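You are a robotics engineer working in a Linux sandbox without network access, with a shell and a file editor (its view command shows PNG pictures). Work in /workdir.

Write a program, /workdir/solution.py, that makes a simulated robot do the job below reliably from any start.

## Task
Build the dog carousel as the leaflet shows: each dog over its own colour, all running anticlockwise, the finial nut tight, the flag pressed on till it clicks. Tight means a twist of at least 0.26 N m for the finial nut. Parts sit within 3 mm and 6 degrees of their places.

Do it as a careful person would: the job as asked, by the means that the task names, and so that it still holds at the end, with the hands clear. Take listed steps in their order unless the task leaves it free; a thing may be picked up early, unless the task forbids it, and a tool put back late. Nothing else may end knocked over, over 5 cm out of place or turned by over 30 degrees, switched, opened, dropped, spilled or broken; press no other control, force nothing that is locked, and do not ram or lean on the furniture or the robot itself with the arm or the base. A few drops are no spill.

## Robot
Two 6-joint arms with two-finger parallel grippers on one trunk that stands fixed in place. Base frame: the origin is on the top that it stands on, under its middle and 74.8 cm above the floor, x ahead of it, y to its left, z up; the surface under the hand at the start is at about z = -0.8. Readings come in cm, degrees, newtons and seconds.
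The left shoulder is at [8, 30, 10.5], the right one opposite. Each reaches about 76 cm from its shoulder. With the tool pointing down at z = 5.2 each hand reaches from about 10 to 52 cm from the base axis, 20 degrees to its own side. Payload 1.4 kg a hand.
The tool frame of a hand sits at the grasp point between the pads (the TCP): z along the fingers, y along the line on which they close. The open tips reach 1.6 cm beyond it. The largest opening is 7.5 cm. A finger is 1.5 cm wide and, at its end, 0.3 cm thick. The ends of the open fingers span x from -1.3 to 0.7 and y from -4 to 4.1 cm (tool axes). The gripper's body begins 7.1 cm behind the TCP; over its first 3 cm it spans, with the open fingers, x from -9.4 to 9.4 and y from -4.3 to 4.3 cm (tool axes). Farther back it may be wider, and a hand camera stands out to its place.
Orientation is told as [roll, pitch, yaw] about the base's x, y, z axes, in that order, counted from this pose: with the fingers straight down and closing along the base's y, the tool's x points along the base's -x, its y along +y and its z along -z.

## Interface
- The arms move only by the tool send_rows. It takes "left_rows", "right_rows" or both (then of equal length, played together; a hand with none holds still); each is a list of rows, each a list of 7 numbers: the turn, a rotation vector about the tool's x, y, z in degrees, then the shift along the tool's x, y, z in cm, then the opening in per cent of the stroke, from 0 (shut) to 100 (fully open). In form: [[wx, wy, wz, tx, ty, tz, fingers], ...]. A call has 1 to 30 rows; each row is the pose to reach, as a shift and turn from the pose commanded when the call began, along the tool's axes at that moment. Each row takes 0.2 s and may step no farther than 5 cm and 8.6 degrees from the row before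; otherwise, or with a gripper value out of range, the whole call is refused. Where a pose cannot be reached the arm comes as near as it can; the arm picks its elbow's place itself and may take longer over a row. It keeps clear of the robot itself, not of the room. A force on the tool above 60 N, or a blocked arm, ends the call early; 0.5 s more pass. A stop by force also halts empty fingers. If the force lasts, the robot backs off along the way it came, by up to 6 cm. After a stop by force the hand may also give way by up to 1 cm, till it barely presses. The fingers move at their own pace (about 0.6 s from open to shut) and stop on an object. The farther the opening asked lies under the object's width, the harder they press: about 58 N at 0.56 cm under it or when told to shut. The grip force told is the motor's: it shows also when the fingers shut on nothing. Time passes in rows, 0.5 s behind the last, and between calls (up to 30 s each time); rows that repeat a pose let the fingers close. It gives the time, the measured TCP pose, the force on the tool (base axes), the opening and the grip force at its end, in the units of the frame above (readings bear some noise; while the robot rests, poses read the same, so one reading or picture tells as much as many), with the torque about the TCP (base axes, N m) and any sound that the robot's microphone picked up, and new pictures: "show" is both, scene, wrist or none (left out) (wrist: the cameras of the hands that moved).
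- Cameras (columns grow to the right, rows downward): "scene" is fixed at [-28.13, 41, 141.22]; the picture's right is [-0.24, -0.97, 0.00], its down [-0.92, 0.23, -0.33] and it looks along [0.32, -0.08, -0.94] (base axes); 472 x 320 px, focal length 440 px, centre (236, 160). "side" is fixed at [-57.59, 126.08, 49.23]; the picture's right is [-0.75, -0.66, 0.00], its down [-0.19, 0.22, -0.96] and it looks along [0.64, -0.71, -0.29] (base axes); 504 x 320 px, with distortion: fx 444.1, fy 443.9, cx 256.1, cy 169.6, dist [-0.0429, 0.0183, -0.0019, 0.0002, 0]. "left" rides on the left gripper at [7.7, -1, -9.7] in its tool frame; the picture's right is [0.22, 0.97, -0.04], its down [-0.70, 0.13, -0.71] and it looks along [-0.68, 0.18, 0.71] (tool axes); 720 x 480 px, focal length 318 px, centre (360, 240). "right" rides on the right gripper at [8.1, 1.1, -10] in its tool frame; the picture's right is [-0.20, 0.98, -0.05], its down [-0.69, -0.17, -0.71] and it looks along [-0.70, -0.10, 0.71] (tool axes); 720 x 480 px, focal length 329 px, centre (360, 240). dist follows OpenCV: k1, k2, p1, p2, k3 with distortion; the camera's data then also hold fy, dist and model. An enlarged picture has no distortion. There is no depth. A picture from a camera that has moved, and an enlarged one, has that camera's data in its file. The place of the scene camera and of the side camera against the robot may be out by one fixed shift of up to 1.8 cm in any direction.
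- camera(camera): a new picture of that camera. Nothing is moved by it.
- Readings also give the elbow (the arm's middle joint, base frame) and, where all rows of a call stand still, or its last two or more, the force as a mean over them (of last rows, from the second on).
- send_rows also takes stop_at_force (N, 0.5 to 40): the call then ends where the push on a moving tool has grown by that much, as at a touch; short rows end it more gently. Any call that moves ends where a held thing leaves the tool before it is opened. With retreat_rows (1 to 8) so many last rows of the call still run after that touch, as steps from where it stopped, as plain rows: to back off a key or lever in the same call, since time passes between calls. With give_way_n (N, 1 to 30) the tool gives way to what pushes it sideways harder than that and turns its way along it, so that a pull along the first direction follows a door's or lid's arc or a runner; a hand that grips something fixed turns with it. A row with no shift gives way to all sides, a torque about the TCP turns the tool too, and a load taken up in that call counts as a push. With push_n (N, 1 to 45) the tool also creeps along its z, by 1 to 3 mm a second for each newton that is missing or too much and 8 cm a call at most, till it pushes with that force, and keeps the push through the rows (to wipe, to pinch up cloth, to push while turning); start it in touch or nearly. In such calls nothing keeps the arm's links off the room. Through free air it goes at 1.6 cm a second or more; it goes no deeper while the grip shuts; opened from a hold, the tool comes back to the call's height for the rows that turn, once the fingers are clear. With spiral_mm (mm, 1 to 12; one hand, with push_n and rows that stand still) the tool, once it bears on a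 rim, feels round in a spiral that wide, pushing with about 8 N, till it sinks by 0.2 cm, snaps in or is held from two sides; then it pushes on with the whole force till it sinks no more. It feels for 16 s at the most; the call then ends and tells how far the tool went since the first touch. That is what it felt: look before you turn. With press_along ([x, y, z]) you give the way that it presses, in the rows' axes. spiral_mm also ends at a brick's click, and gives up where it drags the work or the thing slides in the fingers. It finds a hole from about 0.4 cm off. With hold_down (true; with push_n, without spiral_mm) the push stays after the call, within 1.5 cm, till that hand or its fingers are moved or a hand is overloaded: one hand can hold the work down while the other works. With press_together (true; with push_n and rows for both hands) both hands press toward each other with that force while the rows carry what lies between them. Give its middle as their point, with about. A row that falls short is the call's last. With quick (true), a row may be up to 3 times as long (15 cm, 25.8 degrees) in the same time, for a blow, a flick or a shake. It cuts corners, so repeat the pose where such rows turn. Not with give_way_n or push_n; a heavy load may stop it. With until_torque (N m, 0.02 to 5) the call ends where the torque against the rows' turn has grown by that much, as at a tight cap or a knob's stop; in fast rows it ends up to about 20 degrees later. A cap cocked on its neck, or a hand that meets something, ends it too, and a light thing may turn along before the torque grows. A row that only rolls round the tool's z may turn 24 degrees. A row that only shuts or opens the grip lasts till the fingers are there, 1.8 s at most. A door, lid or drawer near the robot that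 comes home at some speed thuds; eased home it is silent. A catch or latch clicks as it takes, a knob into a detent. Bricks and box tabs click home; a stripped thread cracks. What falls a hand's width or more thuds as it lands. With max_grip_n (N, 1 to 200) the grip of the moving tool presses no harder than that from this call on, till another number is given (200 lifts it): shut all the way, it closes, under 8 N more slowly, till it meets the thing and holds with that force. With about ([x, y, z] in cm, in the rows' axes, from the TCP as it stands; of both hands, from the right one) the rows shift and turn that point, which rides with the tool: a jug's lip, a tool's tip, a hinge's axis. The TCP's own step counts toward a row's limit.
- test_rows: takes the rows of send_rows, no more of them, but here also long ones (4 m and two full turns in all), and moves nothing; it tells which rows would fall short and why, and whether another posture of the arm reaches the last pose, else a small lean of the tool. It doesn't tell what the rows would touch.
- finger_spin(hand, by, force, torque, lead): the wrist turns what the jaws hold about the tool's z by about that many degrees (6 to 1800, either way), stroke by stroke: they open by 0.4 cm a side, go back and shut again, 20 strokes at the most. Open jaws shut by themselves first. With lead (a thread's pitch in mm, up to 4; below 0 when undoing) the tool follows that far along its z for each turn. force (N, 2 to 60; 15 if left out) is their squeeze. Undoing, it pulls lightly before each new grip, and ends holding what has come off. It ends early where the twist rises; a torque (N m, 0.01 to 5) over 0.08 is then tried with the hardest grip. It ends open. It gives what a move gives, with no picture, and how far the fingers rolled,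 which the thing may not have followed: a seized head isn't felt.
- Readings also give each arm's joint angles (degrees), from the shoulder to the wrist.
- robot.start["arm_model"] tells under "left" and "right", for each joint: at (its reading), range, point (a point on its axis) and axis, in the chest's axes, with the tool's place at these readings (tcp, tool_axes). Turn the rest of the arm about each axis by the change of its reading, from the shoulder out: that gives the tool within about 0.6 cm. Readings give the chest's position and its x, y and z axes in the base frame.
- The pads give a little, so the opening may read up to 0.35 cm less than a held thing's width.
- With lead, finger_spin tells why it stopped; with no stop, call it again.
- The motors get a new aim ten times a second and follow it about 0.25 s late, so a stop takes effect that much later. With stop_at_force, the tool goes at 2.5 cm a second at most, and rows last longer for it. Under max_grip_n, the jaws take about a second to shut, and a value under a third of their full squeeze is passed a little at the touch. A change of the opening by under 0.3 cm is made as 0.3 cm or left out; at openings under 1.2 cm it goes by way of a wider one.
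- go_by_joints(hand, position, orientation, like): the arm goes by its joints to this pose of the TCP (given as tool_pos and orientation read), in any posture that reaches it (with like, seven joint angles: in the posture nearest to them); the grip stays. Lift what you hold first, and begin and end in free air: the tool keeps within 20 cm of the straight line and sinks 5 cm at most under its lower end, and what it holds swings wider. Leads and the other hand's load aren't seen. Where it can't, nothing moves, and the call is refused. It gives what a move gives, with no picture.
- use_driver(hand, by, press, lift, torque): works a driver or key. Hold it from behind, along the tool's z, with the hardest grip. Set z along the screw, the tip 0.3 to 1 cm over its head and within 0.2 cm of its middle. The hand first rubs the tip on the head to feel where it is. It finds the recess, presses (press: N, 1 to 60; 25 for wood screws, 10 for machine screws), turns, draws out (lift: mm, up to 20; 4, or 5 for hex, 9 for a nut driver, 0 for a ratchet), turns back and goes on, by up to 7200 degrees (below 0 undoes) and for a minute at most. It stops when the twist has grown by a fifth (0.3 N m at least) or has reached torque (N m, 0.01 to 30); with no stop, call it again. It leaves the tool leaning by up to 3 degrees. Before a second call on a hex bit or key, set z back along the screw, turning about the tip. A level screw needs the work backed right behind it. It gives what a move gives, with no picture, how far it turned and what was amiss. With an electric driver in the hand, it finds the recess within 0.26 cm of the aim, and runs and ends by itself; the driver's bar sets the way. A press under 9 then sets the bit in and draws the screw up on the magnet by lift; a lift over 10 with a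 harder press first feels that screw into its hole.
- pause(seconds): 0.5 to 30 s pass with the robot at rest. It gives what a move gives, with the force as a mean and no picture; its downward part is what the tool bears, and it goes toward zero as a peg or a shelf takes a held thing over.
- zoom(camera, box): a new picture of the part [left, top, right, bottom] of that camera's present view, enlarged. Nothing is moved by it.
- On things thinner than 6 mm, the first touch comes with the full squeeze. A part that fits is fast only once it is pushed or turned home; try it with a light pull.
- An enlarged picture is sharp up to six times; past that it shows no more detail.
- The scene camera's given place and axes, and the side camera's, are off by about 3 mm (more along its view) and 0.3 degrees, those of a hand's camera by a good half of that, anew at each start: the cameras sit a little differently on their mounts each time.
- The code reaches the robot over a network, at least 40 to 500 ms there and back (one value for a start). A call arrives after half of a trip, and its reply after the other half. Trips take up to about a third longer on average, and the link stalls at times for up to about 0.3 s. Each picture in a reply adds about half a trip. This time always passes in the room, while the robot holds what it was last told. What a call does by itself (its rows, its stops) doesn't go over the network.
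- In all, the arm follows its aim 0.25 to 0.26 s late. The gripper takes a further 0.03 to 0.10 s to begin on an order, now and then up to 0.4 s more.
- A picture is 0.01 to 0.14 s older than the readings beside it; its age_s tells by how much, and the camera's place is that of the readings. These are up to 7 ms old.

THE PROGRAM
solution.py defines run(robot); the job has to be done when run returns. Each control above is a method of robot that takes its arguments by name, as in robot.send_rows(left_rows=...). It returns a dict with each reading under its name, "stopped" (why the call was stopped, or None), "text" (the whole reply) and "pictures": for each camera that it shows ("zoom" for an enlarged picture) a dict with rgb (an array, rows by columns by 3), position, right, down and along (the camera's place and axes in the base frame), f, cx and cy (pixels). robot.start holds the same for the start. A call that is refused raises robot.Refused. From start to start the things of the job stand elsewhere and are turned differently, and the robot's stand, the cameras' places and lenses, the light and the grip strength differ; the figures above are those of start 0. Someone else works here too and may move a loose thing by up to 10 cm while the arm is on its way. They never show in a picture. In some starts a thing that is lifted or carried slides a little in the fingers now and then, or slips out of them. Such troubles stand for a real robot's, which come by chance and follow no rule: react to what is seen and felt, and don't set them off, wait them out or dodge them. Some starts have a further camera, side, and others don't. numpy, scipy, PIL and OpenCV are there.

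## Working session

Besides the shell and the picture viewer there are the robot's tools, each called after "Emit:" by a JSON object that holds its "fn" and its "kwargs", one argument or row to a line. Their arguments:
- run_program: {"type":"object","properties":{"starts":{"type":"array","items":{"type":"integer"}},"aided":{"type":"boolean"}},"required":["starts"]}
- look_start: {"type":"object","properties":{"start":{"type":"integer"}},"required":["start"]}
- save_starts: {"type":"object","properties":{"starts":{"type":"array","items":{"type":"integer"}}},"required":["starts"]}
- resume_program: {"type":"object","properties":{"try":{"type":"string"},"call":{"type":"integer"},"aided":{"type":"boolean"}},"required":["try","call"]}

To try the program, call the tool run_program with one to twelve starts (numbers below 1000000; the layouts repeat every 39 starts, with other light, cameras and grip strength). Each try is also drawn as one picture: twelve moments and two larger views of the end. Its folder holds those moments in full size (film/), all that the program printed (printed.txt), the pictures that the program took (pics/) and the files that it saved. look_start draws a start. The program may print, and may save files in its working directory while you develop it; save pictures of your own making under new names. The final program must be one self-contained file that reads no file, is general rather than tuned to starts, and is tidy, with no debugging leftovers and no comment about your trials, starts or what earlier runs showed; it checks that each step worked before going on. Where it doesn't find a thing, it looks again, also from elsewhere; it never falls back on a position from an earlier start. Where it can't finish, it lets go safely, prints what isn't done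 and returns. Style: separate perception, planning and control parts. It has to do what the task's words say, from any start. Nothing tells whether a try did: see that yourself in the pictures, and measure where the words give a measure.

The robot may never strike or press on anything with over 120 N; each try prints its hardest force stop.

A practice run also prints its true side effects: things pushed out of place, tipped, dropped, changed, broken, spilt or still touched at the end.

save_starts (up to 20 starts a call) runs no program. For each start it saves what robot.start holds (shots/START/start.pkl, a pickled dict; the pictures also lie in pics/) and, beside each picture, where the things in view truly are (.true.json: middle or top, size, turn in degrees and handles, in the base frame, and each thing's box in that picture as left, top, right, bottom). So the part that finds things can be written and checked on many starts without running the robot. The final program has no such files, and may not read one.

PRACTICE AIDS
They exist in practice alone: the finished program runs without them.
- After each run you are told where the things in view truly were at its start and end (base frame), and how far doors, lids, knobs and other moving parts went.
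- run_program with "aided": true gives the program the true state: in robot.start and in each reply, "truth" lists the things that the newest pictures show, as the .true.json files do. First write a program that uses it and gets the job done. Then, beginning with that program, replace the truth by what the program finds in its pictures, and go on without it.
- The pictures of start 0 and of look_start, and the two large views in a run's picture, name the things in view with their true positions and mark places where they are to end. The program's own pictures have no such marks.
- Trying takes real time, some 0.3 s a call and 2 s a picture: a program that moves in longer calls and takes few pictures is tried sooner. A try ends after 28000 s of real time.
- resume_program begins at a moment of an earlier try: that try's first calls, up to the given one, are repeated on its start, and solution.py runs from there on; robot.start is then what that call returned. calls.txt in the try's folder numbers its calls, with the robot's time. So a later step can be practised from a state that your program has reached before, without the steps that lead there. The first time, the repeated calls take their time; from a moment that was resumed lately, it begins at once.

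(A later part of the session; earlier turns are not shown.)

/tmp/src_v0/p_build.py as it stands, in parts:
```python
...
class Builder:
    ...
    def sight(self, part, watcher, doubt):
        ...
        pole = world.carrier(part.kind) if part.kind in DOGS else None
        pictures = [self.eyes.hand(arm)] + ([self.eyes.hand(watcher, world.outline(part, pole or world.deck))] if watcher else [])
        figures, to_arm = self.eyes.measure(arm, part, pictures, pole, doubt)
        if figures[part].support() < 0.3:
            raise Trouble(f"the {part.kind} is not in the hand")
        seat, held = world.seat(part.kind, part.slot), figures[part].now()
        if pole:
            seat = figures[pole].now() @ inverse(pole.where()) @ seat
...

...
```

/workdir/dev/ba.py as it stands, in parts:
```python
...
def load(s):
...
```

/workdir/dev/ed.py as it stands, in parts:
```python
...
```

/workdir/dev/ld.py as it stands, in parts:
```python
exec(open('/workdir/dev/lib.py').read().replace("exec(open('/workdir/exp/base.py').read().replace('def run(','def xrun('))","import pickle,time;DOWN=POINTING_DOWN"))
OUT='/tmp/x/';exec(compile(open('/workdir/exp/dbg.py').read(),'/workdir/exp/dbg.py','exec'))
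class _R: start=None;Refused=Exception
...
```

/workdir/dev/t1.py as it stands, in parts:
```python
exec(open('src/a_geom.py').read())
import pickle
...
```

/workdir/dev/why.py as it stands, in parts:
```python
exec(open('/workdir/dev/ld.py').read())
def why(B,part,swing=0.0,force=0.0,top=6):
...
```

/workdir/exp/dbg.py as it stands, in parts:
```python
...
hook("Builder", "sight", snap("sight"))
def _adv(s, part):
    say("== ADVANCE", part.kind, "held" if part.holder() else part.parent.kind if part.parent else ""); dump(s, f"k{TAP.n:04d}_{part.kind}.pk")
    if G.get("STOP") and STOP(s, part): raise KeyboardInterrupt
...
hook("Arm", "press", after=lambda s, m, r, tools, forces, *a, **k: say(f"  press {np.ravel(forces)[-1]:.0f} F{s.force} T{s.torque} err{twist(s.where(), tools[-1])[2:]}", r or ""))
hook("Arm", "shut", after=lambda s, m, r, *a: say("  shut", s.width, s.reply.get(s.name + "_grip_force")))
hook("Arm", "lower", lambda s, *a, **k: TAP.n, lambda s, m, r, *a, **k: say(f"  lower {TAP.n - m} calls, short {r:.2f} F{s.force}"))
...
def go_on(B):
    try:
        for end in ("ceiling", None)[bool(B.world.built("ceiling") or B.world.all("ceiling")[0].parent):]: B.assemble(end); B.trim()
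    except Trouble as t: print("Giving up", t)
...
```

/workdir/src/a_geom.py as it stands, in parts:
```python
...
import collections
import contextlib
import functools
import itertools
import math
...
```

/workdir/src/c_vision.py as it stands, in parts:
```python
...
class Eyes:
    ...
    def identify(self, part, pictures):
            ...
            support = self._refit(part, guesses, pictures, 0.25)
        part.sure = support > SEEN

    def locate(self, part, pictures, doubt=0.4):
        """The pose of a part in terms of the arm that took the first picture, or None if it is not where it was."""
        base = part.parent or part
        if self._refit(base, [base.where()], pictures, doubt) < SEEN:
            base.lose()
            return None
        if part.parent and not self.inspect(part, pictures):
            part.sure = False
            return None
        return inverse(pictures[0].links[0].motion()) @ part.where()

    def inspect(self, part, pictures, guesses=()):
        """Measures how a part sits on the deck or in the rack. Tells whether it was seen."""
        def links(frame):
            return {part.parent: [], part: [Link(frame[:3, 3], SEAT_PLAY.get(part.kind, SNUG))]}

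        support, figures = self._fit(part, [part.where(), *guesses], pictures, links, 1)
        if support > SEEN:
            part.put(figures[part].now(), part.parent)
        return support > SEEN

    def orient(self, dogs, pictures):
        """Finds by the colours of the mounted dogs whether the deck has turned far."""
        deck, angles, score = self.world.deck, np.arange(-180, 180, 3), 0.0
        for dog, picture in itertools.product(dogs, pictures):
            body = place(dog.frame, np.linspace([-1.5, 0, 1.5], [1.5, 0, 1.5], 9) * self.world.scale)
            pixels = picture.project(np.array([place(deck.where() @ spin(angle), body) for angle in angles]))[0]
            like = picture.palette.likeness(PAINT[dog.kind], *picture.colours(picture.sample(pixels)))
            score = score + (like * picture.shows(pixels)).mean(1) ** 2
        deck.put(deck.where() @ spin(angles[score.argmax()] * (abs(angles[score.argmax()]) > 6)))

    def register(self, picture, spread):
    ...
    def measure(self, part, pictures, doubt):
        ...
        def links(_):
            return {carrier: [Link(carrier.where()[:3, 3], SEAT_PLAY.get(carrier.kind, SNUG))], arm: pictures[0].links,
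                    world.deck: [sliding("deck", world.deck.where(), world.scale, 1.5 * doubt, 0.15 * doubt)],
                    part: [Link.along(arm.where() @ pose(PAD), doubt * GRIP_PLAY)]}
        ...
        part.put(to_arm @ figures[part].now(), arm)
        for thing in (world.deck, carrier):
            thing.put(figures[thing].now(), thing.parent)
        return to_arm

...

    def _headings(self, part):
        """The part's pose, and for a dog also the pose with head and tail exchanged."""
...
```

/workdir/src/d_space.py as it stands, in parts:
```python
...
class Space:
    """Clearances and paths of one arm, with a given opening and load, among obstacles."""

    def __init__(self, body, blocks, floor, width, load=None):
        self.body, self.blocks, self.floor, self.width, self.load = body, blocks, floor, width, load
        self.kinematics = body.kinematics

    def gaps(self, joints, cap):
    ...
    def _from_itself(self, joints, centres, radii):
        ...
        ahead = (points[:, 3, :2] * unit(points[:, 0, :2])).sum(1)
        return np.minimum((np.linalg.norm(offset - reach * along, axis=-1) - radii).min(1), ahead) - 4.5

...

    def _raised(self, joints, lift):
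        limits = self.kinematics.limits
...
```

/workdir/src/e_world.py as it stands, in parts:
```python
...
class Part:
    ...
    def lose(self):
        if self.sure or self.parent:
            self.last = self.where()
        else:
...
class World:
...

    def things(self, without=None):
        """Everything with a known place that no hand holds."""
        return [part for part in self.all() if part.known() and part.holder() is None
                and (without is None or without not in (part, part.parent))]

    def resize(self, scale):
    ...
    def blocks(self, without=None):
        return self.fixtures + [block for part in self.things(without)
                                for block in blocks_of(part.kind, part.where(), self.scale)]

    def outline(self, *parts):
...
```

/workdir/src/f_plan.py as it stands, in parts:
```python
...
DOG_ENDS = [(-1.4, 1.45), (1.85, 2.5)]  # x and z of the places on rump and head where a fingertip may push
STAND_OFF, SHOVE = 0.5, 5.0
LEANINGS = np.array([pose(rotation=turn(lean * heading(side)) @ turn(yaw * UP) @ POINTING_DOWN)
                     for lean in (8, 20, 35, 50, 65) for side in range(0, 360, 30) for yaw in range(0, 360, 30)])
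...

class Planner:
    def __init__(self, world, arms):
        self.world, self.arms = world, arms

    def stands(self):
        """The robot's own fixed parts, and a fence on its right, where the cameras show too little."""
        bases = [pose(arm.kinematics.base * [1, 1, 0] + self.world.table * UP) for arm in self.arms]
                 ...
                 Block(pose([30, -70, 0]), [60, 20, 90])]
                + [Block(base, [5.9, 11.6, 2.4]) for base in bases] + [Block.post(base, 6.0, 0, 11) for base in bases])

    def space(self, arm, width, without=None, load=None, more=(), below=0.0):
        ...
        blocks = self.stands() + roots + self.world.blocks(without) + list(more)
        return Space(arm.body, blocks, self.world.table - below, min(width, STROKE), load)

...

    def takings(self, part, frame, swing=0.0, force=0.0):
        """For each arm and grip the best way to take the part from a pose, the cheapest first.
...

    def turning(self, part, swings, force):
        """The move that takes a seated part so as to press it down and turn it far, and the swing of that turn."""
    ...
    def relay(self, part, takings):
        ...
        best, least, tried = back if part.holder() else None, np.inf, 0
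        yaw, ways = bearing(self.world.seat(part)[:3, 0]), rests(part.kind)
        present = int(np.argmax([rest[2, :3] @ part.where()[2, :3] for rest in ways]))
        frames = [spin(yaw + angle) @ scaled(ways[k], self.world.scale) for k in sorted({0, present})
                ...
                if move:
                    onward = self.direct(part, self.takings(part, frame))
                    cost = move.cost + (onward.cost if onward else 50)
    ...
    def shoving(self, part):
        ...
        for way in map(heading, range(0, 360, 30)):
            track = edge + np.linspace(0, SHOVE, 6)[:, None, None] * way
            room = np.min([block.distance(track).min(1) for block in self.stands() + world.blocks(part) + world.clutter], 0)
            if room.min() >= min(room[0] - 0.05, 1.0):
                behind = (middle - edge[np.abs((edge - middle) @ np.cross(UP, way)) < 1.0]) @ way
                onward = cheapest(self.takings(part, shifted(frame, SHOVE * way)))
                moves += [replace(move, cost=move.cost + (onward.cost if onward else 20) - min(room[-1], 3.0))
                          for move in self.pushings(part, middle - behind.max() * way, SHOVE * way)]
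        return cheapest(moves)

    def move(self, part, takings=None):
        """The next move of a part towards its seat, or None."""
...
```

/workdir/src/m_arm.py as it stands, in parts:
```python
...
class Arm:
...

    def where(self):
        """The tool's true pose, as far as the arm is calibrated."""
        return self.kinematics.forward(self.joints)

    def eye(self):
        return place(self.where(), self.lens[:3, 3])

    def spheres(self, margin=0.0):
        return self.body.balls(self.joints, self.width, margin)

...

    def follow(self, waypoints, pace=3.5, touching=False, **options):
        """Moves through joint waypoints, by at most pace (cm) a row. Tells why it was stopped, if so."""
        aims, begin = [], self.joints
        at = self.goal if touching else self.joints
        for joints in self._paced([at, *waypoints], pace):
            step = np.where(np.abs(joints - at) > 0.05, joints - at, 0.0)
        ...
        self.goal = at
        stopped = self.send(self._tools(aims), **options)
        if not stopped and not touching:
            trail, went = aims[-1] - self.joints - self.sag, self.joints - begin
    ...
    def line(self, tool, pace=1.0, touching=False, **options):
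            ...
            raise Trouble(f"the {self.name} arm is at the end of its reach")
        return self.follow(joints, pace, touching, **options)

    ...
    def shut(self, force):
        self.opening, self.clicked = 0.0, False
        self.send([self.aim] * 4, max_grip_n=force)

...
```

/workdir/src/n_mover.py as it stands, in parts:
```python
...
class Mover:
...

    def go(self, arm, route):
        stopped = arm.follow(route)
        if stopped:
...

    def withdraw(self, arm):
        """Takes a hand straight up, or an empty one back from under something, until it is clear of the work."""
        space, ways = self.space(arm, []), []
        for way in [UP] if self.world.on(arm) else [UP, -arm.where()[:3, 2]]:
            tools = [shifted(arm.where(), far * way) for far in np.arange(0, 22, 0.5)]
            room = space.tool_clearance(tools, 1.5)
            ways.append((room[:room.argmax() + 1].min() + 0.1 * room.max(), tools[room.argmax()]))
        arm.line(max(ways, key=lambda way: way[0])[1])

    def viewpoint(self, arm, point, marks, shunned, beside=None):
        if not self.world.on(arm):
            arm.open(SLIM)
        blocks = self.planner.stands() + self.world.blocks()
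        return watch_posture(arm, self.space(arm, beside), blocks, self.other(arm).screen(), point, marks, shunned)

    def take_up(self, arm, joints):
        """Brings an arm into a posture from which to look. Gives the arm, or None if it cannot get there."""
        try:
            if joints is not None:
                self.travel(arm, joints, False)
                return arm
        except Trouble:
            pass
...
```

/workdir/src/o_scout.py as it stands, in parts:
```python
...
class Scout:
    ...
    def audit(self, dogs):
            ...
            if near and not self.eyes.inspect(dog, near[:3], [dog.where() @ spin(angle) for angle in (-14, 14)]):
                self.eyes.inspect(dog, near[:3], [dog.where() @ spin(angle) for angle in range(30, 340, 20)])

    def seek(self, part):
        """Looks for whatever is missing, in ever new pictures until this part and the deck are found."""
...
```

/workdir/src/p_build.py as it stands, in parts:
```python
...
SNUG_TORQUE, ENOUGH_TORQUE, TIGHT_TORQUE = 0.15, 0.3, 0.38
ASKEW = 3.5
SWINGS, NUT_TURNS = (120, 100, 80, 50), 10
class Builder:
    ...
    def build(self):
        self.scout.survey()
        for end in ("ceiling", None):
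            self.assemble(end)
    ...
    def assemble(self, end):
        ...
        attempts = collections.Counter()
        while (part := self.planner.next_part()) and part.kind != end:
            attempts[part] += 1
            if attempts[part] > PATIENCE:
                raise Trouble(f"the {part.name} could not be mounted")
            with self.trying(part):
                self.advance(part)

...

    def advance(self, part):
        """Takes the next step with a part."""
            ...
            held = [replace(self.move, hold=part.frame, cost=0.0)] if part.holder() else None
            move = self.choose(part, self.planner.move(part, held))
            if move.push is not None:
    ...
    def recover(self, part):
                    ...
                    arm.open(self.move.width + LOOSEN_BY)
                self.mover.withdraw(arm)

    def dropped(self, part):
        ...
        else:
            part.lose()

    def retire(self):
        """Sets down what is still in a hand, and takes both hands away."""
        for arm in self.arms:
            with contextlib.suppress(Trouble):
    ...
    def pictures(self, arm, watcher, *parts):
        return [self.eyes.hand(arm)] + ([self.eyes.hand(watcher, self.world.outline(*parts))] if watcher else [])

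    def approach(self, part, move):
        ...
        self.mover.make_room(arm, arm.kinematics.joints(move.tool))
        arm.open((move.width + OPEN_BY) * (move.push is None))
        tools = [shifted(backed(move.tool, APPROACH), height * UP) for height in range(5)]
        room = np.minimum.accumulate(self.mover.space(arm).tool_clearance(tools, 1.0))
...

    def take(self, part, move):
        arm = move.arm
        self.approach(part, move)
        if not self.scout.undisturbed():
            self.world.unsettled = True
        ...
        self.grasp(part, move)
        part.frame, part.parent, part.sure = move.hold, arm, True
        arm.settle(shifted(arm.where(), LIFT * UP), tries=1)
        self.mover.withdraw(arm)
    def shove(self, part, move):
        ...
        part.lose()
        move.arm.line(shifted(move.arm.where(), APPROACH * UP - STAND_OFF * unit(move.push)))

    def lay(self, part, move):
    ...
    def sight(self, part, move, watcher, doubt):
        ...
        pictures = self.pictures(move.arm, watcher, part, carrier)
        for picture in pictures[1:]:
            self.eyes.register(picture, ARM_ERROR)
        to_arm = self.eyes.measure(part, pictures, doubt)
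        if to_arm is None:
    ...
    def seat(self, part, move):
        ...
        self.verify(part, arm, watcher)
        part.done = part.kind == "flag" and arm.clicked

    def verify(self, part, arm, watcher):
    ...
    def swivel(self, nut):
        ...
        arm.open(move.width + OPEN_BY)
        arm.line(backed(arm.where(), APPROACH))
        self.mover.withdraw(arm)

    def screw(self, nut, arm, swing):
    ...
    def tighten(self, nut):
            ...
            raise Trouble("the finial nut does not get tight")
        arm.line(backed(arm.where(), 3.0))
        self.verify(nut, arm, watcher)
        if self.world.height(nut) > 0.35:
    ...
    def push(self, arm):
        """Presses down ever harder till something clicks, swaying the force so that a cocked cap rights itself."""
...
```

```bash
cd /workdir && sed -E 's/(left|right) hand would fall short: //; s/; no clear.*//; s/the arm would meet the robot.s//; s/  +/ /g; s/\[ /[/g; s/ \]/]/g; s/stands\[3\. 3\. 3\. /st[/' runs/035_start62/guard.txt > /tmp/g.txt; grep -c 'every' /tmp/g.txt; grep every /tmp/g.txt | cut -c1-140 | sed 's/=> every.*//' | head -50; echo; grep -v every /tmp/g.txt | grep left | grep 'w1.1' | head -8 | cut -c1-190;  grep -v every /tmp/g.txt | grep right | head -5 | cut -c1-230
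```

```text
13
left w3.2 lean32 q[34. 11. 133. 65. 85. 11.] own[-0.07] self0.4 st[-1.1 3. 2.2 3. 3.] other-1.2 
left w3.2 lean26 q[34. 4. 136. 63. 85. 12.] own[-0.07] self-0.0 st[-1.1 3. 2.2 3. 3.] other-1.3 
left w3.2 lean20 q[35. -3. 139. 60. 86. 14.] own[-0.52] self-0.5 st[-1.1 3. 1.7 3. 3.] other-0.9 
left w3.2 lean14 q[36. -10. 142. 59. 87. 15.] own[-0.95] self-1.0 st[-1.1 3. 0.9 3. 3.] other-0.2 
left w3.2 lean8 q[38. -17. 145. 57. 88. 17.] own[-1.26] self-1.3 st[-1.1 3. 0.2 3. 3.] other0.6 
left w4.6 lean32 q[33. 9. 132. 68. 85. 11.] own[0.3] self0.3 st[-0.8 3. 2.1 3. 3.] other-1.4 
left w4.6 lean26 q[34. 3. 135. 65. 86. 12.] own[-0.14] self-0.1 st[-0.7 3. 2.1 3. 3.] other-0.8 
left w4.6 lean20 q[34. -4. 138. 63. 86. 13.] own[-0.58] self-0.6 st[-0.7 3. 2.1 3. 3.] other-0.4 
left w4.6 lean14 q[35. -11. 141. 62. 87. 14.] own[-0.99] self-1.0 st[-0.8 3. 1.9 3. 3.] other-0.1 
left w4.6 lean8 q[37. -18. 144. 60. 88. 16.] own[-1.3] self-1.3 st[-0.8 3. 1.3 3. 3.] other0.8 
left w4.6 lean2 q[38. -26. 146. 59. 90. 18.] own[-1.46] self-1.5 st[-0.8 3. 0.5 3. 3.] other1.4 
left w4.6 lean4 q[41. -34. 149. 58. 91. 20.] own[-1.42] self-1.4 st[-0.9 3. -0.4 3. 3.] other2.2 
right w3.2 lean46 q[72. 62. 40. 67. 43. -82.] own[-0.07] self3.0 st[-1.1 3. 0.9 3. -2.7] other0.9 

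left w1.1 lean32 q[-22. -13. 155. 60. 68. 42.] own[-0.66] self-1.5 st[-1.2 3. -1.6 3. 3.] other3.0 => row 5, 6, 7 (row 5: body; short by 4.0 cm and 0.0 degrees
left w1.1 lean26 q[-18. -21. 155. 61. 71. 49.] own[-0.77] self-1.6 st[-1.2 3. -1.7 3. 3.] other3.0 => row 5, 6, 7 (row 5: body; short by 3.9 cm and 0.0 degrees
left w1.1 lean20 q[-11. -29. 156. 62. 74. 56.] own[-0.99] self-1.7 st[-1.2 3. -1.7 3. 3.] other3.0 => row 5, 6, 7 (row 5: body; short by 3.7 cm and 0.0 degrees
left w1.1 lean14 q[-4. -35. 156. 63. 78. 65.] own[-1.18] self-1.9 st[-1.1 3. -1.7 3. 3.] other3.0 => row 5, 6, 7 (row 5: body; short by 3.8 cm and 0.0 degrees
left w1.1 lean8 q[6. -40. 156. 64. 82. 75.] own[-1.52] self-2.1 st[-1.1 3. -1.7 3. 3.] other3.0 => row 5, 6, 7 (row 5: body; short by 3.6 cm and 0.0 degrees
left w1.1 lean2 q[17. -43. 155. 65. 88. 86.] own[-1.75] self-2.2 st[-1.2 3. -1.7 3. 3.] other3.0 => row 5, 6, 7 (row 5: body; short by 3.4 cm and 0.0 degrees
left w1.1 lean4 q[29. -43. 154. 67. 94. 98.] own[-1.9] self-2.1 st[-1.2 3. -1.7 3. 3.] other3.0 => row 5, 6, 7 (row 5: body; short by 3.0 cm and 0.0 degrees
left w1.1 lean10 q[41. -40. 153. 68. 100. 110.] own[-2.] self-2.0 st[-1.2 3. -1.8 3. 3.] other3.0 => row 5, 6, 7 (row 5: body; short by 2.7 cm and 0.0 degrees
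right w1.1 lean22 q[84. 52. 53. 50. 95. 16.] own[0.64] self3.0 stands[3. -0.1 3. -1.2 3. -1.9 3. -5.4] other3.0 => row 4, 5, 6, 7 (row 4: the arm would meet the other arm; short by 5.4 cm and 5.0 degrees
right w1.1 lean28 q[85. 45. 67. 37. 97. 16.] own[0.64] self3.0 stands[3. 0.7 3. -1.2 3. -1.8 3. -5.4] other3.0 => row 4, 5, 6, 7 (row 4: the arm would meet the other arm; short by 3.6 cm and 4.0 degrees
right w1.1 lean34 q[85. 40. 78. 25. 99. 15.] own[0.64] self3.0 stands[3. 0.9 3. -1.2 3. -1.5 3. -5.4] other3.0 => row 5, 6, 7 (row 5: the arm would meet the other arm; short by 9.5 cm and 0.0 degrees
right w1.1 lean40 q[86. 36. 88. 14. 101. 15.] own[0.64] self3.0 stands[3. 0.6 3. -1.2 3. -1.2 3. -5.2] other2.9 => row 5, 6, 7 (row 5: the arm would meet the other arm; short by 4.7 cm and 0.0 degrees
right w1.1 lean46 q[87. 33. 97. 2. 103. 14.] own[0.63] self3.0 stands[2.2 0.1 3. -1.2 3. -0.6 3. -4.7] other2.3 => row 5, 6, 7 (row 5: body; short by 1.9 cm and 0.0 degrees
```

```bash
cd /workdir && export OMP_NUM_THREADS=1; mkdir -p /tmp/x; cp -r src /tmp/src_033; cat > dev/reaudit.py <<'E'
"""reaudit.py DIR.. : replays the first audit of each trim"""
exec(open('/workdir/dev/resight.py').read())
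shot=lambda *a:None
E=[]
for d in sys.argv[1:]:
    L=pickle.load(open(d+'/calls.pkl','rb'));ends=[int(l[1:].split()[0]) for l in open(d+'/log.txt') if '  audit' in l]
    for f in sorted(glob.glob(d+'/k*_trim.pk')):
        n0=int(os.path.basename(f)[1:5]);n1=next((e for e in ends if e>n0),None)
        if not n1 or n1>n0+60:continue
        B=load(f);P=[];tr={}
        for n,name,kw,r in L[:n1]:
            T={t['name']:t for t in r.get('truth') or []}
            for k,c in enumerate(DOGS):
                if 'carousel deck' in T and c+' card dog' in T:tr[c]=wrap(T[c+' card dog']['yaw']-T['carousel deck']['yaw']-60*k)
            if n<=n0:continue
            for A in B.arms:
                if A.name+'_rows' in kw:A._read(r)
            if name=='zoom' and kw['camera']!='scene':
                class R:
                    def zoom(s,camera,box):return {'pictures':{'zoom':data(d,n)}}
                B.eyes.robot=R();P.append(B.eyes.hand(B.arms[kw['camera']=='right'],np.zeros((1,3))))
        it=iter(P[:6]);B.scout.views=lambda *a:itertools.islice(it,1);dogs=[B.world.built(c)[0] for c in DOGS];TAP.f=io.StringIO();t=time.time()
        try:B.scout.audit(dogs)
        except Trouble as x:print(x);continue
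        e=[B.world.skew(g)-tr.get(g.kind,np.nan) for g in dogs];E+=e;print(d[5:],n0,len(P),np.round(e,1),'lean',np.round([angle_between(B.world.carrier(c).frame[:3,2],UP) for c in DOGS],1),f"{time.time()-t:.0f}s",flush=True)
print('std',np.nanstd(E).round(2),'mean',np.nanmean(E).round(2),np.sort(np.abs(np.nan_to_num(E)))[-8:].round(1))
E
(python dev/reaudit.py runs/033_start{13,16,17,20} > /tmp/a1.txt 2>&1 &  python dev/reaudit.py runs/033_start{21,22,24,26,27} > /tmp/a2.txt 2>&1; wait); cat /tmp/a1.txt /tmp/a2.txt
```

```text
033_start13 1002 6 [-0.3 -0.6  0.2 -0.7 -0.4  nan] lean [0.1 0.1 0.1 0.1 0.1 0.1] 26s
033_start13 1751 6 [-1.1 -1.3 -1.2 -1.  -0.9  nan] lean [0.1 0.1 0.1 0.1 0.1 0.1] 26s
033_start16 941 6 [-0.9 -1.6 -0.3 -0.4 -0.9  nan] lean [0.1 0.1 2.7 0.1 0.2 0.1] 23s
033_start16 1701 6 [ 0.7 -0.2 -0.9  0.3 -0.1  nan] lean [0.1 0.1 2.7 0.1 0.2 0.1] 34s
033_start17 840 6 [-1.1 -0.3 -0.8 -0.9 -1.1  nan] lean [0.1 0.1 2.7 0.1 0.  0.1] 33s
033_start17 1476 6 [-1.1 -1.9 -1.3 -2.5 -1.1  nan] lean [0.1 0.1 2.7 0.1 0.  0.1] 38s
033_start20 939 6 [-1.6 -1.3 -0.5 -0.6 -0.8  nan] lean [0.1 0.2 0.2 0.1 0.4 0.1] 23s
033_start20 1628 6 [-1.5 -1.8 -3.9 -1.2 -2.2  nan] lean [0.1 0.2 0.2 0.1 0.4 0.1] 26s
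std 0.8 mean -0.97 [1.5 1.6 1.6 1.8 1.9 2.2 2.5 3.9]
033_start21 937 6 [-0.3 -1.3 -1.1 -0.7 -0.1  nan] lean [0.2 0.  0.2 0.1 0.3 0.4] 25s
033_start22 894 6 [-1.5 -1.6 -1.9  0.4  0.5  nan] lean [0.1 0.1 0.1 0.2 0.1 0.3] 26s
033_start22 1699 6 [-2.4 -2.7 -1.  -0.4 -0.   nan] lean [0.1 0.1 0.1 0.2 0.1 0.3] 38s
033_start24 894 6 [-1.3 -1.9 -1.3 -1.4 -1.2  nan] lean [0.1 0.1 0.2 0.1 0.1 0.1] 28s
033_start24 1518 6 [-2.9 -2.9 -1.4 -0.7 -0.5  nan] lean [0.1 0.1 0.2 0.1 0.1 0.1] 34s
033_start26 946 6 [-0.   0.3 -0.5  0.5  0.1  nan] lean [0.2 0.  0.1 0.2 0.1 0.2] 36s
033_start26 1644 6 [ 0.1  0.4 -0.3 -0.2  0.1  nan] lean [0.2 0.  0.1 0.2 0.1 0.2] 41s
033_start27 1038 6 [-0.9 -1.  -0.8  0.2 -1.2  nan] lean [2.2 0.1 0.1 0.1 0.2 0.3] 28s
std 0.92 mean -0.81 [1.5 1.6 1.9 1.9 2.4 2.7 2.9 2.9]
```

```bash
cd /workdir && export OMP_NUM_THREADS=1; python - <<'E'
import sys;sys.path.insert(0,'dev')
from ed import *
between('c_vision.py','    def locate(self','    def orient(','''    def locate(self, part, pictures, doubt=0.4):
        """The pose of a part in terms of the arm that took the first picture, or None if it is not where it was."""
        base = part.parent or part
        if self._refit(base, [base.where()], pictures, doubt) < SEEN:
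            if len(pictures) > 1:
                return self.locate(part, pictures[:1], doubt)
            base.lose()
            return None
        if part.parent and not self.inspect(part, pictures):
            part.sure = False
            return None
        return inverse(pictures[0].links[0].motion()) @ part.where()

    def inspect(self, part, pictures, guesses=()):
        """Measures how a part sits on the deck or in the rack. Tells whether it was seen."""
        links = functools.partial(self._play, part)
        support, figures = self._fit(part, [part.where(), *guesses], pictures, links, 1)
        if support > SEEN:
            self._take_over(figures, links(part.where()))
        return support > SEEN

    def gauge(self, dogs, pictures):
        """Fits the mounted dogs, their poles and the cameras together."""
        links = {part: links for dog in dogs for part, links in self._play(dog, dog.where()).items()}
        for picture in pictures:
            picture.rest([Link(self.world.deck.where()[:3, 3], VIEW_ERROR)])
        figures = self.figures(links)
        Fit(pictures, list(figures.values())).refine()
        self._take_over(figures, links)

''')
edit('c_vision.py','''        for thing in (world.deck, carrier):
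            thing.put(figures[thing].now(), thing.parent)
''','''        self._take_over(figures, [world.deck, carrier])
''','''            return {carrier: [Link(carrier.where()[:3, 3], SEAT_PLAY.get(carrier.kind, SNUG))], arm: pictures[0].links,
''','''            return {carrier: self._play(carrier, carrier.where())[carrier], arm: pictures[0].links,
''','''    def _headings(self''','''    def _play(self, part, frame):
        """The links for a part that sits on another. A dog leans with its pole."""
        links = {part.parent: [], part: [Link(frame[:3, 3], SEAT_PLAY.get(part.kind, SNUG))]}
        if part.kind in DOGS:
            pole = self.world.carrier(part.kind)
            links[pole] = self._play(pole, pole.where())[pole]
            links[part] = links[pole] + links[part]
        return links

    @staticmethod
    def _take_over(figures, parts):
        for part in parts:
            part.put(figures[part].now(), part.parent)

    def _headings(self''')
edit('o_scout.py','''for angle in range(30, 340, 20)])
''','''for angle in range(30, 340, 20)])
        self.eyes.gauge(dogs, pictures)
''')
E
(python dev/reaudit.py runs/033_start{13,16,17,20} > /tmp/a1.txt 2>&1 &  python dev/reaudit.py runs/033_start{21,22,24,26,27} > /tmp/a2.txt 2>&1; wait); cat /tmp/a1.txt /tmp/a2.txt
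```

```text
033_start13 1002 6 [ 0.1  0.   0.6 -0.6 -0.1  nan] lean [2.4 0.3 0.3 1.8 0.9 0.3] 29s
033_start13 1751 6 [-0.4  0.3 -0.6 -0.1  0.   nan] lean [3.2 2.7 1.4 3.6 2.7 0.4] 28s
033_start16 941 6 [-0.5 -0.8 -0.3 -0.4 -0.8  nan] lean [2.3 1.6 2.8 0.3 0.3 2.1] 22s
033_start16 1701 6 [ 0.6  0.2 -0.4  0.4  0.4  nan] lean [2.8 2.8 2.  2.7 3.2 3.1] 32s
033_start17 840 6 [-0.8 -0.1 -0.5 -0.5 -0.8  nan] lean [1.3 1.7 0.2 2.9 0.6 0.7] 27s
033_start17 1476 6 [-0.5 -0.7 -0.  -0.2  0.1  nan] lean [2.9 3.  3.  2.4 2.8 3.3] 34s
033_start20 939 6 [-1.4 -1.  -0.3 -0.1 -0.1  nan] lean [0.8 0.5 0.3 0.2 3.1 0.3] 27s
033_start20 1628 6 [-0.1 -0.7 -0.8 -0.1 -0.1  nan] lean [3.  2.3 2.3 3.  3.3 3.1] 32s
std 0.45 mean -0.27 [0.7 0.8 0.8 0.8 0.8 0.8 1.  1.4]
033_start21 937 6 [ 0.1 -0.4 -1.  -0.7  0.   nan] lean [2.6 0.3 0.9 0.2 0.2 0.2] 28s
033_start22 894 6 [-0.1 -0.4 -0.6 -0.   0.5  nan] lean [2.9 2.9 2.4 0.1 0.1 3.2] 27s
033_start22 1699 6 [-0.5 -0.2  0.1 -0.3  0.   nan] lean [3.5 2.8 2.6 2.2 0.3 2.7] 36s
033_start24 894 6 [-0.5 -0.8 -1.  -0.9 -0.6  nan] lean [1.4 2.1 0.3 1.3 0.4 1. ] 26s
033_start24 1518 6 [-0.5 -0.8  0.2 -0.3 -0.5  nan] lean [3.3 3.5 2.5 2.  0.3 3.4] 30s
033_start26 946 6 [0.5 0.5 0.7 0.6 0.5 nan] lean [0.3 0.4 3.3 0.3 0.2 0.3] 34s
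033_start26 1644 6 [ 0.3  0.4 -0.1  0.5  0.4  nan] lean [2.8 0.4 3.1 3.2 0.3 0.5] 45s
033_start27 1038 6 [-0.6 -0.6 -0.2  0.2 -0.9  nan] lean [2.3 2.4 2.1 0.2 2.9 2.4] 30s
std 0.5 mean -0.18 [0.7 0.7 0.8 0.8 0.9 0.9 1.  1. ]
```

```bash
cd /workdir && export OMP_NUM_THREADS=1; sed -i "s/,f\"{time.time()-t:.0f}s\"/,'dogtilt',np.round([angle_between(g.frame[:3,2],UP) for g in dogs],1),'skew',np.round([B.world.skew(g) for g in dogs],1),'mm',np.round([10*gap(g.where(),B.world.seat(g))[0] for g in dogs],1)/; s/k\*_trim.pk')):/k*_trim.pk'))[1:]:/" dev/reaudit.py; (python dev/reaudit.py runs/033_start{16,17,20} > /tmp/a1.txt 2>&1 &  python dev/reaudit.py runs/033_start{22,24,26} > /tmp/a2.txt 2>&1; wait); cat /tmp/a1.txt /tmp/a2.txt | sed -E 's/ 6 \[[^]]*\]//'; python dev/fin.py runs/032_start{0,2,7,12,15,16,17,18,19,20}
```

```text
033_start16 1701 lean [2.8 2.8 2.  2.7 3.2 3.1] dogtilt [3.  2.8 2.8 3.3 3.4 3.3] skew [-10.4   6.2   3.6  -6.6   0.4   0.5] mm [1.3 1.5 1.5 1.6 1.9 1.7]
033_start17 1476 lean [2.9 3.  3.  2.4 2.8 3.3] dogtilt [3.1 3.3 3.7 3.8 3.5 3.7] skew [-7.5  6.3  2.  -4.2 -1.9 -9.6] mm [1.  1.  1.2 1.6 1.6 0.8]
033_start20 1628 lean [3.  2.3 2.3 3.  3.3 3.1] dogtilt [3.4 3.4 3.2 3.5 3.4 3.1] skew [-6.1  6.3  0.2  5.9  1.9 -4.9] mm [1.4 1.5 1.6 1.7 1.7 1.6]
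std 0.42 mean -0.12 [0.4 0.4 0.4 0.5 0.6 0.7 0.7 0.8]
033_start22 1699 lean [3.5 2.8 2.6 2.2 0.3 2.7] dogtilt [3.4 3.2 2.8 2.8 0.7 3.5] skew [  4.5   7.8   9.1  -0.3 -11.   17.7] mm [1.7 1.6 1.7 1.7 0.8 1.3]
033_start24 1518 lean [3.3 3.5 2.5 2.  0.3 3.4] dogtilt [3.4 3.5 3.  3.2 0.2 3.5] skew [-7.5  5.2  0.2  0.7  0.5 -0. ] mm [1.5 1.9 1.5 1.6 0.5 1.6]
033_start26 1644 lean [2.8 0.4 3.1 3.2 0.3 0.5] dogtilt [2.5 0.4 3.3 3.7 0.2 0.2] skew [-8.7  7.4  0.9  1.5 -0.6  0.5] mm [1.6 0.8 1.6 1.6 0.5 0.6]
std 0.39 mean -0.09 [0.3 0.4 0.4 0.5 0.5 0.5 0.5 0.8]
032_start0 poles -0,0 0,0 -0,1 0,-1 0,-1 3,0  dogs 1,-0,-10° 1,1,6° 2,0,-2° 2,-1,0° 1,-0,-1°
032_start2 poles -3,0 2,-0 3,-0 4,-0 2,1 2,-0  dogs -5,-1,172° 4,-1,6° 5,0,0° 5,-0,5° 4,0,0° 4,1,2°
032_start7 poles 3,1 3,-0 3,-0 3,1 2,-0 2,-0  dogs 4,0,-10° 4,-0,6° 4,-1,-1° 4,0,-1° 4,1,-1°
032_start12 poles 3,1 3,0 2,-1 3,-0 3,0 2,-0  dogs 5,1,-10° 5,-0,7° 4,-1,5° 4,-1,16° 4,1,0°
032_start15 poles -0,-1 1,-0 0,-0 3,1 -0,0 -0,0  dogs 1,-0,-9° 1,-1,7° 2,-0,1° 5,1,0° 2,-0,0°
032_start16 poles 4,0 2,1 2,0 3,-1 3,0 1,-0  dogs 5,1,-10° 4,-0,10° 4,0,1° 4,-2,13° 5,-1,1°
032_start17 poles 2,0 2,-0 1,-1 3,-0 3,1 0,0  dogs 4,1,-7° 2,-1,7° 3,-0,1° 4,0,1° 5,1,-2°
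032_start18 poles 3,0 1,-0 3,-0 2,-1 3,1 2,1  dogs 4,0,-8° 4,-0,7° 4,-0,7° 3,-1,-2° 4,-0,-1°
032_start19 poles -0,-0 2,-0 3,-0 0,0 3,1 -1,-0  dogs 1,0,-9° 4,-1,7° 4,-1,-1° 1,0,-4° 4,1,-1°
```

```bash
cd /workdir && export OMP_NUM_THREADS=1; python - <<'E'
import sys;sys.path.insert(0,'dev')
from ed import *
edit('a_geom.py','import contextlib\n','import contextlib\nimport copy\n')
# ---- vision: poles of the rack may lean
edit('c_vision.py','''        part.sure = support > SEEN

    def locate''','''        if part is self.world.rack and [pole for pole in self.world.on(part) if self.inspect(pole, pictures)]:
            support = self._refit(part, [part.where()], pictures, 0.25)
        part.sure = support > SEEN

    def locate''')
# ---- space
edit('d_space.py','''    """Clearances and paths of one arm, with a given opening and load, among obstacles."""

    def __init__(self, body, blocks, floor, width, load=None):
        self.body, self.blocks, self.floor, self.width, self.load = body, blocks, floor, width, load
        self.kinematics = body.kinematics
''','''    """Clearances and paths of one arm, with a given opening and load, among obstacles. girth is its own radius."""

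    def __init__(self, body, blocks, floor, width, load=None, girth=-np.inf):
        self.body, self.blocks, self.floor, self.width, self.load = body, blocks, floor, width, load
        self.kinematics, self.girth = body.kinematics, girth
''','ahead) - 4.5','ahead) - self.girth',
'''    def _raised(self''','''    def way_out(self, start, directions, wanted=1.5):
        """Joint waypoints along the direction that leads into the open while coming the least nearer to anything."""
        tool, ways = self.kinematics.forward(start), []
        for rank, direction in enumerate(directions):
            route = self.kinematics.solve([shifted(tool, far * direction) for far in np.arange(0, 22, 0.5)])[0]
            route = np.clip(route, *self.kinematics.limits.T)
            gaps = self.gaps(route, wanted)
            count = gaps.min(1).argmax() + 1
            nearing = (np.minimum(gaps[0], 0.4) - gaps[:count]).max()
            ways.append((10 * max(nearing, 0.1) - gaps[count - 1].min() + 0.01 * (count + rank), route[1:count]))
        return min(ways, key=lambda way: way[0])[1]

    def _raised(self''')
# ---- world
edit('e_world.py','''    def where(self):
        return self.frame if self.parent is None else self.parent.where() @ self.frame
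''','''    def where(self):
        return self.frame if self.parent is None else self.parent.where() @ self.frame

    def presumed(self):
        """Its pose, or the last one if it is missing, or None."""
        if isinstance(self.parent, Part) and not self.known():
            return None if self.parent.last is None else self.parent.last @ self.frame
        return self.where() if self.known() else self.last
''','''        if self.sure or self.parent:
''','''        if self.sure or self.parent or self.kind in ("deck", "rack"):
''','''        return self.fixtures + [block for part in self.things(without)
                                for block in blocks_of(part.kind, part.where(), self.scale)]
''','''        """The obstacles. What has gone out of sight may well be where it was."""
        parts = [part for part in self.all() if part is not without and part.holder() is None]
        return self.fixtures + [block for part in parts if (frame := part.presumed()) is not None
                                for block in blocks_of(part.kind, frame, self.scale)]

    def foreseen(self, part):
        """The world as it will be when a part is due, with the deck crept a little towards it."""
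        world, count = copy.copy(self), self.parts.index(part)
        if not all(other.done for other in self.parts[:count] if other.kind != part.kind):
            towards = heading(bearing((part.where() - self.deck.where())[:3, 3]))
            world.deck = Part("deck", shifted(self.deck.where(), 0.5 * towards))
            world.parts = [Part(other.kind) for other in self.parts[:count]] + self.parts[count:]
            for index, other in enumerate(world.parts[:count]):
                other.socket = index % len(DOGS) if other.kind == "pole" else None
                other.put(world.seat(other), world.deck)
        return world
''','''    def things(self, without=None):
        """Everything with a known place that no hand holds."""
        return [part for part in self.all() if part.known() and part.holder() is None
                and (without is None or without not in (part, part.parent))]
''','''    def things(self):
        """Everything with a known place that no hand holds."""
        return [part for part in self.all() if part.known() and part.holder() is None]
''')
# ---- planner
edit('f_plan.py','''class Planner:
    def __init__(self, world, arms):
        self.world, self.arms = world, arms
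''','''class Planner:
    """Plans the moves of the parts. With daring, a hand may come that much nearer to the robot than is usual."""

    def __init__(self, world, arms, daring=0.0):
        self.world, self.arms, self.daring = world, arms, daring
''','''                + [Block(base, [5.9, 11.6, 2.4]) for base in bases] + [Block.post(base, 6.0, 0, 11) for base in bases])
''','''                + [Block(base, [5.9 - self.daring, 11.6, 2.4]) for base in bases]
                + [Block.post(base, 6.0, 0, 11) for base in bases])
''','min(width, STROKE), load)','min(width, STROKE), load, 4.5 - self.daring)',
'''    def takings(self''','''    def when_due(self, part):
        return Planner(self.world.foreseen(part), self.arms)

    def endangered(self):
        """The loose parts that a hand can take now, but not when the carousel beside them has grown."""
        world = self.world
        for part in world.parts:
            if part.parent is None and part.known() and world.deck.known() and gap(part.frame, world.deck.frame)[0] < 18:
                if not self.when_due(part).takings(part, part.frame) and self.takings(part, part.frame):
                    yield part

    def takings(self''',
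'''        yaw, ways = bearing(self.world.seat(part)[:3, 0]), rests(part.kind)
''','''        yaw, ways, later = bearing(self.world.seat(part)[:3, 0]), rests(part.kind), self.when_due(part)
''','onward = self.direct(part, self.takings(part, frame))','onward = later.direct(part, later.takings(part, frame))',
'''            track = edge + np.linspace(0, SHOVE, 6)[:, None, None] * way
            room = np.min([block.distance(track).min(1) for block in self.stands() + world.blocks(part) + world.clutter], 0)
            if room.min() >= min(room[0] - 0.05, 1.0):
                behind = (middle - edge[np.abs((edge - middle) @ np.cross(UP, way)) < 1.0]) @ way
                onward = cheapest(self.takings(part, shifted(frame, SHOVE * way)))
                moves += [replace(move, cost=move.cost + (onward.cost if onward else 20) - min(room[-1], 3.0))
                          for move in self.pushings(part, middle - behind.max() * way, SHOVE * way)]
''','''            track = edge + np.arange(3 * SHOVE + 1)[:, None, None] * way
            room = np.min([block.distance(track).min(1) for block in self.stands() + world.blocks(part) + world.clutter], 0)
            stops = [far for far in SHOVE * np.arange(1, 4) if room[:far + 1].min() >= min(room[0] - 0.05, 1.0)]
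            onward = [far + move.cost for far in stops for move in self.takings(part, shifted(frame, far * way))]
            if stops:
                behind = (middle - edge[np.abs((edge - middle) @ np.cross(UP, way)) < 1.0]) @ way
                moves += [replace(move, cost=move.cost + min(onward, default=40) - min(room[SHOVE], 3.0))
                          for move in self.pushings(part, middle - behind.max() * way, SHOVE * way)]
''','STAND_OFF, SHOVE = 0.5, 5.0','STAND_OFF, SHOVE = 0.5, 5\nDARING = 1.4')
between('f_plan.py','    def move(self, part',None,'''    def move(self, part, due, takings=None):
        """The next move of a part towards its seat, or, before it is due, to a better place to wait; or None."""
        takings = (takings or self.takings(part, part.where())
                   or Planner(self.world, self.arms, DARING).takings(part, part.where()))
        if takings:
            return due and self.direct(part, takings) or self.relay(part, takings)
        return None if part.parent else self.shoving(part)
''')
# ---- mover
between('n_mover.py','    def withdraw(','    def take_up','''    def withdraw(self, arm):
        """Takes a hand clear of the work: a full one straight up, an empty one by the freest way."""
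        x, _, z = arm.where()[:3, :3].T
        slants = [unit(heading(angle) + rise * UP) for rise in (2, 0.6, 0.1) for angle in range(0, 360, 45)]
        directions = [UP] if self.world.on(arm) else [UP, unit(UP - 2 * z), -z, unit(-x - z), unit(x - z), *slants]
        space = self.space(arm, [])
        space.girth = -np.inf
        if space.clearance(arm.joints)[0] < 1.3 and len(route := space.way_out(arm.joints, directions)):
            self.go(arm, route, 1.2)

    def ready(self, arm, width):
        """Sets the opening of an empty hand, where the fingers meet nothing."""
        if not self.world.on(arm):
            self.withdraw(arm)
            arm.open(width)

    def viewpoint(self, arm, point, marks, shunned, beside=None):
        self.ready(arm, SLIM)
        blocks = self.planner.stands() + self.world.blocks()
        return watch_posture(arm, self.space(arm, beside), blocks, self.other(arm).screen(), point, marks, shunned)

''')
edit('n_mover.py','''    def go(self, arm, route):
        stopped = arm.follow(route)''','''    def go(self, arm, route, pace=3.5):
        stopped = arm.follow(route, pace)''')
edit('m_arm.py','pace=3.5, touching','pace, touching','        self.opening, self.clicked = 0.0, False\n','        self.opening = 0.0\n')
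E
grep -n 'touching\|things(' src/*.py
```

```text
src/c_vision.py:123:                                                for part in world.things() for a in range(0, 360, 45)]))[:, 0]
src/e_world.py:79:    def things(self):
src/g_views.py:43:                       for part in world.things() if part.kind not in ("pole", "rack")])
src/m_arm.py:43:    def follow(self, waypoints, pace, touching=False, **options):
src/m_arm.py:46:        at = self.goal if touching else self.joints
src/m_arm.py:55:        if not stopped and not touching:
src/m_arm.py:66:    def line(self, tool, pace=1.0, touching=False, **options):
src/m_arm.py:74:        return self.follow(joints, pace, touching, **options)
src/o_scout.py:81:        doubtful = [part for part in self.world.things() if not part.sure]
```

```bash
cd /workdir && export OMP_NUM_THREADS=1; python - <<'E'
import sys;sys.path.insert(0,'dev')
from ed import *
edit('m_arm.py','pace, touching=False, **options):\n        """Moves through','pace):\n        """Moves through',
'''        aims, begin = [], self.joints
        at = self.goal if touching else self.joints
''','''        aims, begin, at = [], self.joints, self.joints
''','''self.send(self._tools(aims), **options)
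        if not stopped and not touching:''','''self.send(self._tools(aims))
        if not stopped:''','pace=1.0, touching=False, **options):','pace=1.0):','self.follow(joints, pace, touching, **options)','self.follow(joints, pace)')
edit('p_build.py','ASKEW = 3.5','ASKEW = 3.1','for end in ("ceiling", None):','for end in ("ceiling", "flag", None):',
'''        while (part := self.planner.next_part()) and part.kind != end:
            attempts[part] += 1
''','''        while (due := self.planner.next_part()) and due.kind != end:
            early = (part for part in self.planner.endangered() if attempts[part] < 3)
            part = next(itertools.chain(filter(Part.holder, self.world.parts), early), due)
            attempts[part] += 1
''','self.advance(part)','self.advance(part, part is due)','def advance(self, part):','def advance(self, part, due):',
'self.planner.move(part, held)','self.planner.move(part, due, held)',
'''        else:
            part.lose()

''','''        else:
            part.lose()
            self.world.unsettled = True

''',
'''        return [self.eyes.hand(arm)] + ([self.eyes.hand(watcher, self.world.outline(*parts))] if watcher else [])
''','''        pictures = [self.eyes.hand(arm)]
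        if watcher:
            pictures.append(self.eyes.hand(watcher, self.world.outline(*parts)))
            self.eyes.register(pictures[1], ARM_ERROR)
        return pictures
''','''        for picture in pictures[1:]:
            self.eyes.register(picture, ARM_ERROR)
''','',
'        arm.open((move.width + OPEN_BY) * (move.push is None))\n','        self.mover.ready(arm, (move.width + OPEN_BY) * (move.push is None))\n',
'''    def take(self, part, move):
        arm = move.arm
''','''    def take(self, part, move):
        """Picks a part up. A pole is first set upright, lest it jam in the rack."""
        arm = move.arm
''','''        part.frame, part.parent, part.sure = move.hold, arm, True
''','''        racked, frame = part.parent is self.world.rack, move.tool @ move.hold
        part.frame, part.parent, part.sure = move.hold, arm, True
        for hand in self.arms:
            hand.clicked = False
        if racked and angle_between(frame[:3, 2], UP) > 1.5:
            arm.settle(turned_about(move.tool, place(frame, 0.75 * UP), swing_onto(frame[:3, 2], UP)), 0.1, tries=3)
''','''        move.arm.line(shifted(move.arm.where(), APPROACH * UP - STAND_OFF * unit(move.push)))
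''','''        self.mover.withdraw(move.arm)
''','''        part.done = part.kind == "flag" and arm.clicked
''','','''        arm.line(backed(arm.where(), APPROACH))
        self.mover.withdraw(arm)
''','''        self.mover.withdraw(arm)
''','        arm.line(backed(arm.where(), 3.0))\n','        self.mover.withdraw(arm)\n',
'start, arm.clicked = arm.where(), False','start = arm.where()',
'''presses it home."""
''','''presses it home."""
        if any(arm.clicked for arm in self.arms):
            return
''')
edit('/workdir/exp/dbg.py','def _adv(s, part):\n    say("== ADVANCE", part.kind,','def _adv(s, part, due):\n    say("== ADVANCE", part.kind + " EARLY" * (not due),',
'''("ceiling", None)[bool(B.world.built("ceiling") or B.world.all("ceiling")[0].parent):]''','''("ceiling", "flag", None)[sum(bool(p.parent) for p in B.world.all("ceiling", "flag")):]''',
'hook("Arm", "shut",','hook("Space", "way_out", after=lambda s, m, r, q, *a: len(r) and say("  out", twist(s.kinematics.forward(r[-1]), s.kinematics.forward(q))[3:], s.clearance(np.vstack([q, r]), 1.5)[[0, -1]]))\nhook("Arm", "shut",')
E
cat > dev/early.py <<'E'
exec(open('/workdir/dev/ld.py').read())
seen=set()
for d in sorted(glob.glob('runs/0[23]*_start*'))[::-1]:
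    s=int(d.split('start')[1]);F=sorted(glob.glob(d+'/k*_foot.pk'))
    if s%39 in seen or not F:continue
    try:B=load(F[0]);B.planner.daring=0.;t=time.time();e=list(B.planner.endangered());t=time.time()-t
    except Exception as x:print(d,repr(x)[:80]);continue
    seen.add(s%39);P=B.planner
    no=[p.kind for p in B.world.parts if p.known() and p.parent is None and p not in e and not P.when_due(p).takings(p,p.frame)]
    print(d[5:],f"{t:.1f}s",[(p.kind,round(gap(p.frame,B.world.deck.frame)[0],1),mv(P.move(p,False))) for p in e],no,[p.kind for p in B.world.parts if not p.known()],flush=True)
print(sorted(set(range(39))-seen))
E
python dev/early.py
```

```text
033_start62 2.9s [] ['orange'] []
033_start27 2.9s [] [] []
033_start26 2.3s [] [] []
033_start25 1.5s [] ['nut'] []
033_start24 2.1s [] [] []
033_start22 2.2s [('flag', 14.4, 'left w1.6 lean16 q[31. 43. 69. 55. 98. 29.] drop0.0 c1.6 RELAY [31.73 -0.61  1.22]y-78t90.0')] [] []
033_start21 2.9s [('yellow', 11.7, 'left w1.2 lean28 q[-30.  30.  90.  42.  67. -50.] drop0.0 c0.7 RELAY [45.23 41.21  0.4 ]y14'), ('flag', 14.9, 'left w1.6 lean16 q[-40.  50.  57.  56.  92.  10.] drop0.0 c1.3 RELAY [21.9  54.89  1.23]y144t90.0')] [] ['foot']
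033_start20 1.5s [] [] []
033_start17 2.5s [] [] []
033_start16 1.9s [] [] []
033_start13 1.5s [('blue', 10.9, 'left w1.2 lean10 q[-21.  41.  72.  59.  93.  36.] drop0.0 c0.5 RELAY [29.12 36.28  0.4 ]y147')] [] []
[0, 1, 2, 3, 4, 5, 6, 7, 8, 9, 10, 11, 12, 14, 15, 18, 19, 28, 29, 30, 31, 32, 33, 34, 35, 36, 37, 38]
```

```bash
cd /workdir && export OMP_NUM_THREADS=1; python - <<'E'
exec(open('dev/why.py').read())
B=load('runs/033_start25/k0066_foot.pk');B.planner.daring=0.;p=B.world.all('nut')[0];why(B,p,top=2)
for q in B.world.things():
    if gap(q.where(),p.where())[0]<16:print(q.kind,at(q.where()))
L=B.planner.when_due(p);t=time.time();print(mv(L.move(p,True)),time.time()-t)
B=load('runs/033_start62/k0680_orange.pk');B.planner.daring=0.;p=B.world.all('orange')[0];t=time.time();print(mv(B.planner.move(p,True)),time.time()-t)
for m in Planner(B.world,B.arms,DARING).takings(p,p.where()):print('  ',mv(m))
print(mv(Planner(B.world,B.arms,DARING).shoving(p)))
f=sorted(glob.glob('runs/033_start21/k*_flag.pk'))[0];B=load(f);B.planner.daring=0.;p=B.world.all('flag')[0];t=time.time();print(f,at(p.where()),at(B.world.deck.where()),mv(B.planner.move(p,True)),time.time()-t)
E
```

```text
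left nut [13.74 38.5   0.4 ]y0
  bad 0.15 w2.6 lean14 q[-19. -15. 146.  59. 101. -38.] m18 st[0.6 0.3 0.3] own0.50,0.00 self0.54 blk0.10@3
  bad 0.22 w2.6 lean8 q[-23. -21. 148.  58.  98. -42.] m19 st[0.7 0.4 0.4] own0.50,0.01 self0.03 blk0.12@3
right nut [13.74 38.5   0.4 ]y0
  bad 6.66 w2.6 lean32 q[ 74.  82.  14. 104.  63.  56.] m-1 st[inf inf inf] own0.50,0.50 self1.50 blk-2.10@3
  bad 6.96 w2.6 lean32 q[ 75.  82.  14. 109.  68.  43.] m-1 st[inf inf inf] own0.50,0.50 self1.50 blk-1.85@3
blue [22.19 34.53  0.4 ]y-169
green [ 4.04 50.29  0.4 ]y-73
orange [19.39 46.93  0.4 ]y-68
red [12.86 44.59  0.4 ]y-16
purple [24.21 28.76  0.4 ]y-68
nut [13.74 38.5   0.4 ]y0
left w2.6 lean32 q[-20.   9. 135.  65. 103. -22.] drop0.0 c2.2 RELAY [31.63 33.92  0.4 ]y53 1.1164813041687012
left w0.0 lean20 q[ 48.  -6. 138.  58.  75. -41.] drop0.0 c42.2 PUSH [0. 5. 0.] 14.00456976890564
None
runs/033_start21/k1599_flag.pk [44.33 61.7   1.23]y136t90.0 [35.71 52.18  0.4 ]y-173 left w0.0 lean8 q[-30.  52.  54.  68.  97. -87.] drop0.0 c10.6 PUSH [-2.5   4.33  0.  ] 4.072156667709351
```

```bash
cd /workdir && export OMP_NUM_THREADS=1; python - <<'E'
import sys;sys.path.insert(0,'dev')
from ed import *
edit('f_plan.py','DARING = 1.4','DARING = 2.0','5.9 - self.daring','5.9 - 0.65 * self.daring',
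'''        takings = (takings or self.takings(part, part.where())
                   or Planner(self.world, self.arms, DARING).takings(part, part.where()))
''','''        takings = takings or self.pickings(part)
''','and self.takings(part, part.frame):','and self.pickings(part):',
'''    def turning(self''','''    def pickings(self, part):
        """The ways to take a part from where it is; daring ones if there are no others."""
        return self.takings(part, part.where()) or Planner(self.world, self.arms, DARING).takings(part, part.where())

    def turning(self''')
exec(open('dev/why.py').read())
for f in ('k0680_orange','k*_foot'):
  B=load(sorted(glob.glob(f'runs/033_start62/{f}.pk'))[0]);B.planner.daring=0.;p=B.world.all('orange')[0];t=time.time();print(mv(B.planner.move(p,'or' in f)),time.time()-t,[p.kind for p in B.planner.endangered()])
  for m in B.planner.pickings(p):print('  ',mv(m))
E
```

```text
left w0.0 lean20 q[ 48.  -6. 138.  58.  75. -41.] drop0.0 c42.2 PUSH [0. 5. 0.] 14.18535041809082 []
left w0.0 lean20 q[ 48.  -6. 138.  58.  75. -41.] drop0.0 c42.2 PUSH [0. 5. 0.] 12.79406452178955 []
```

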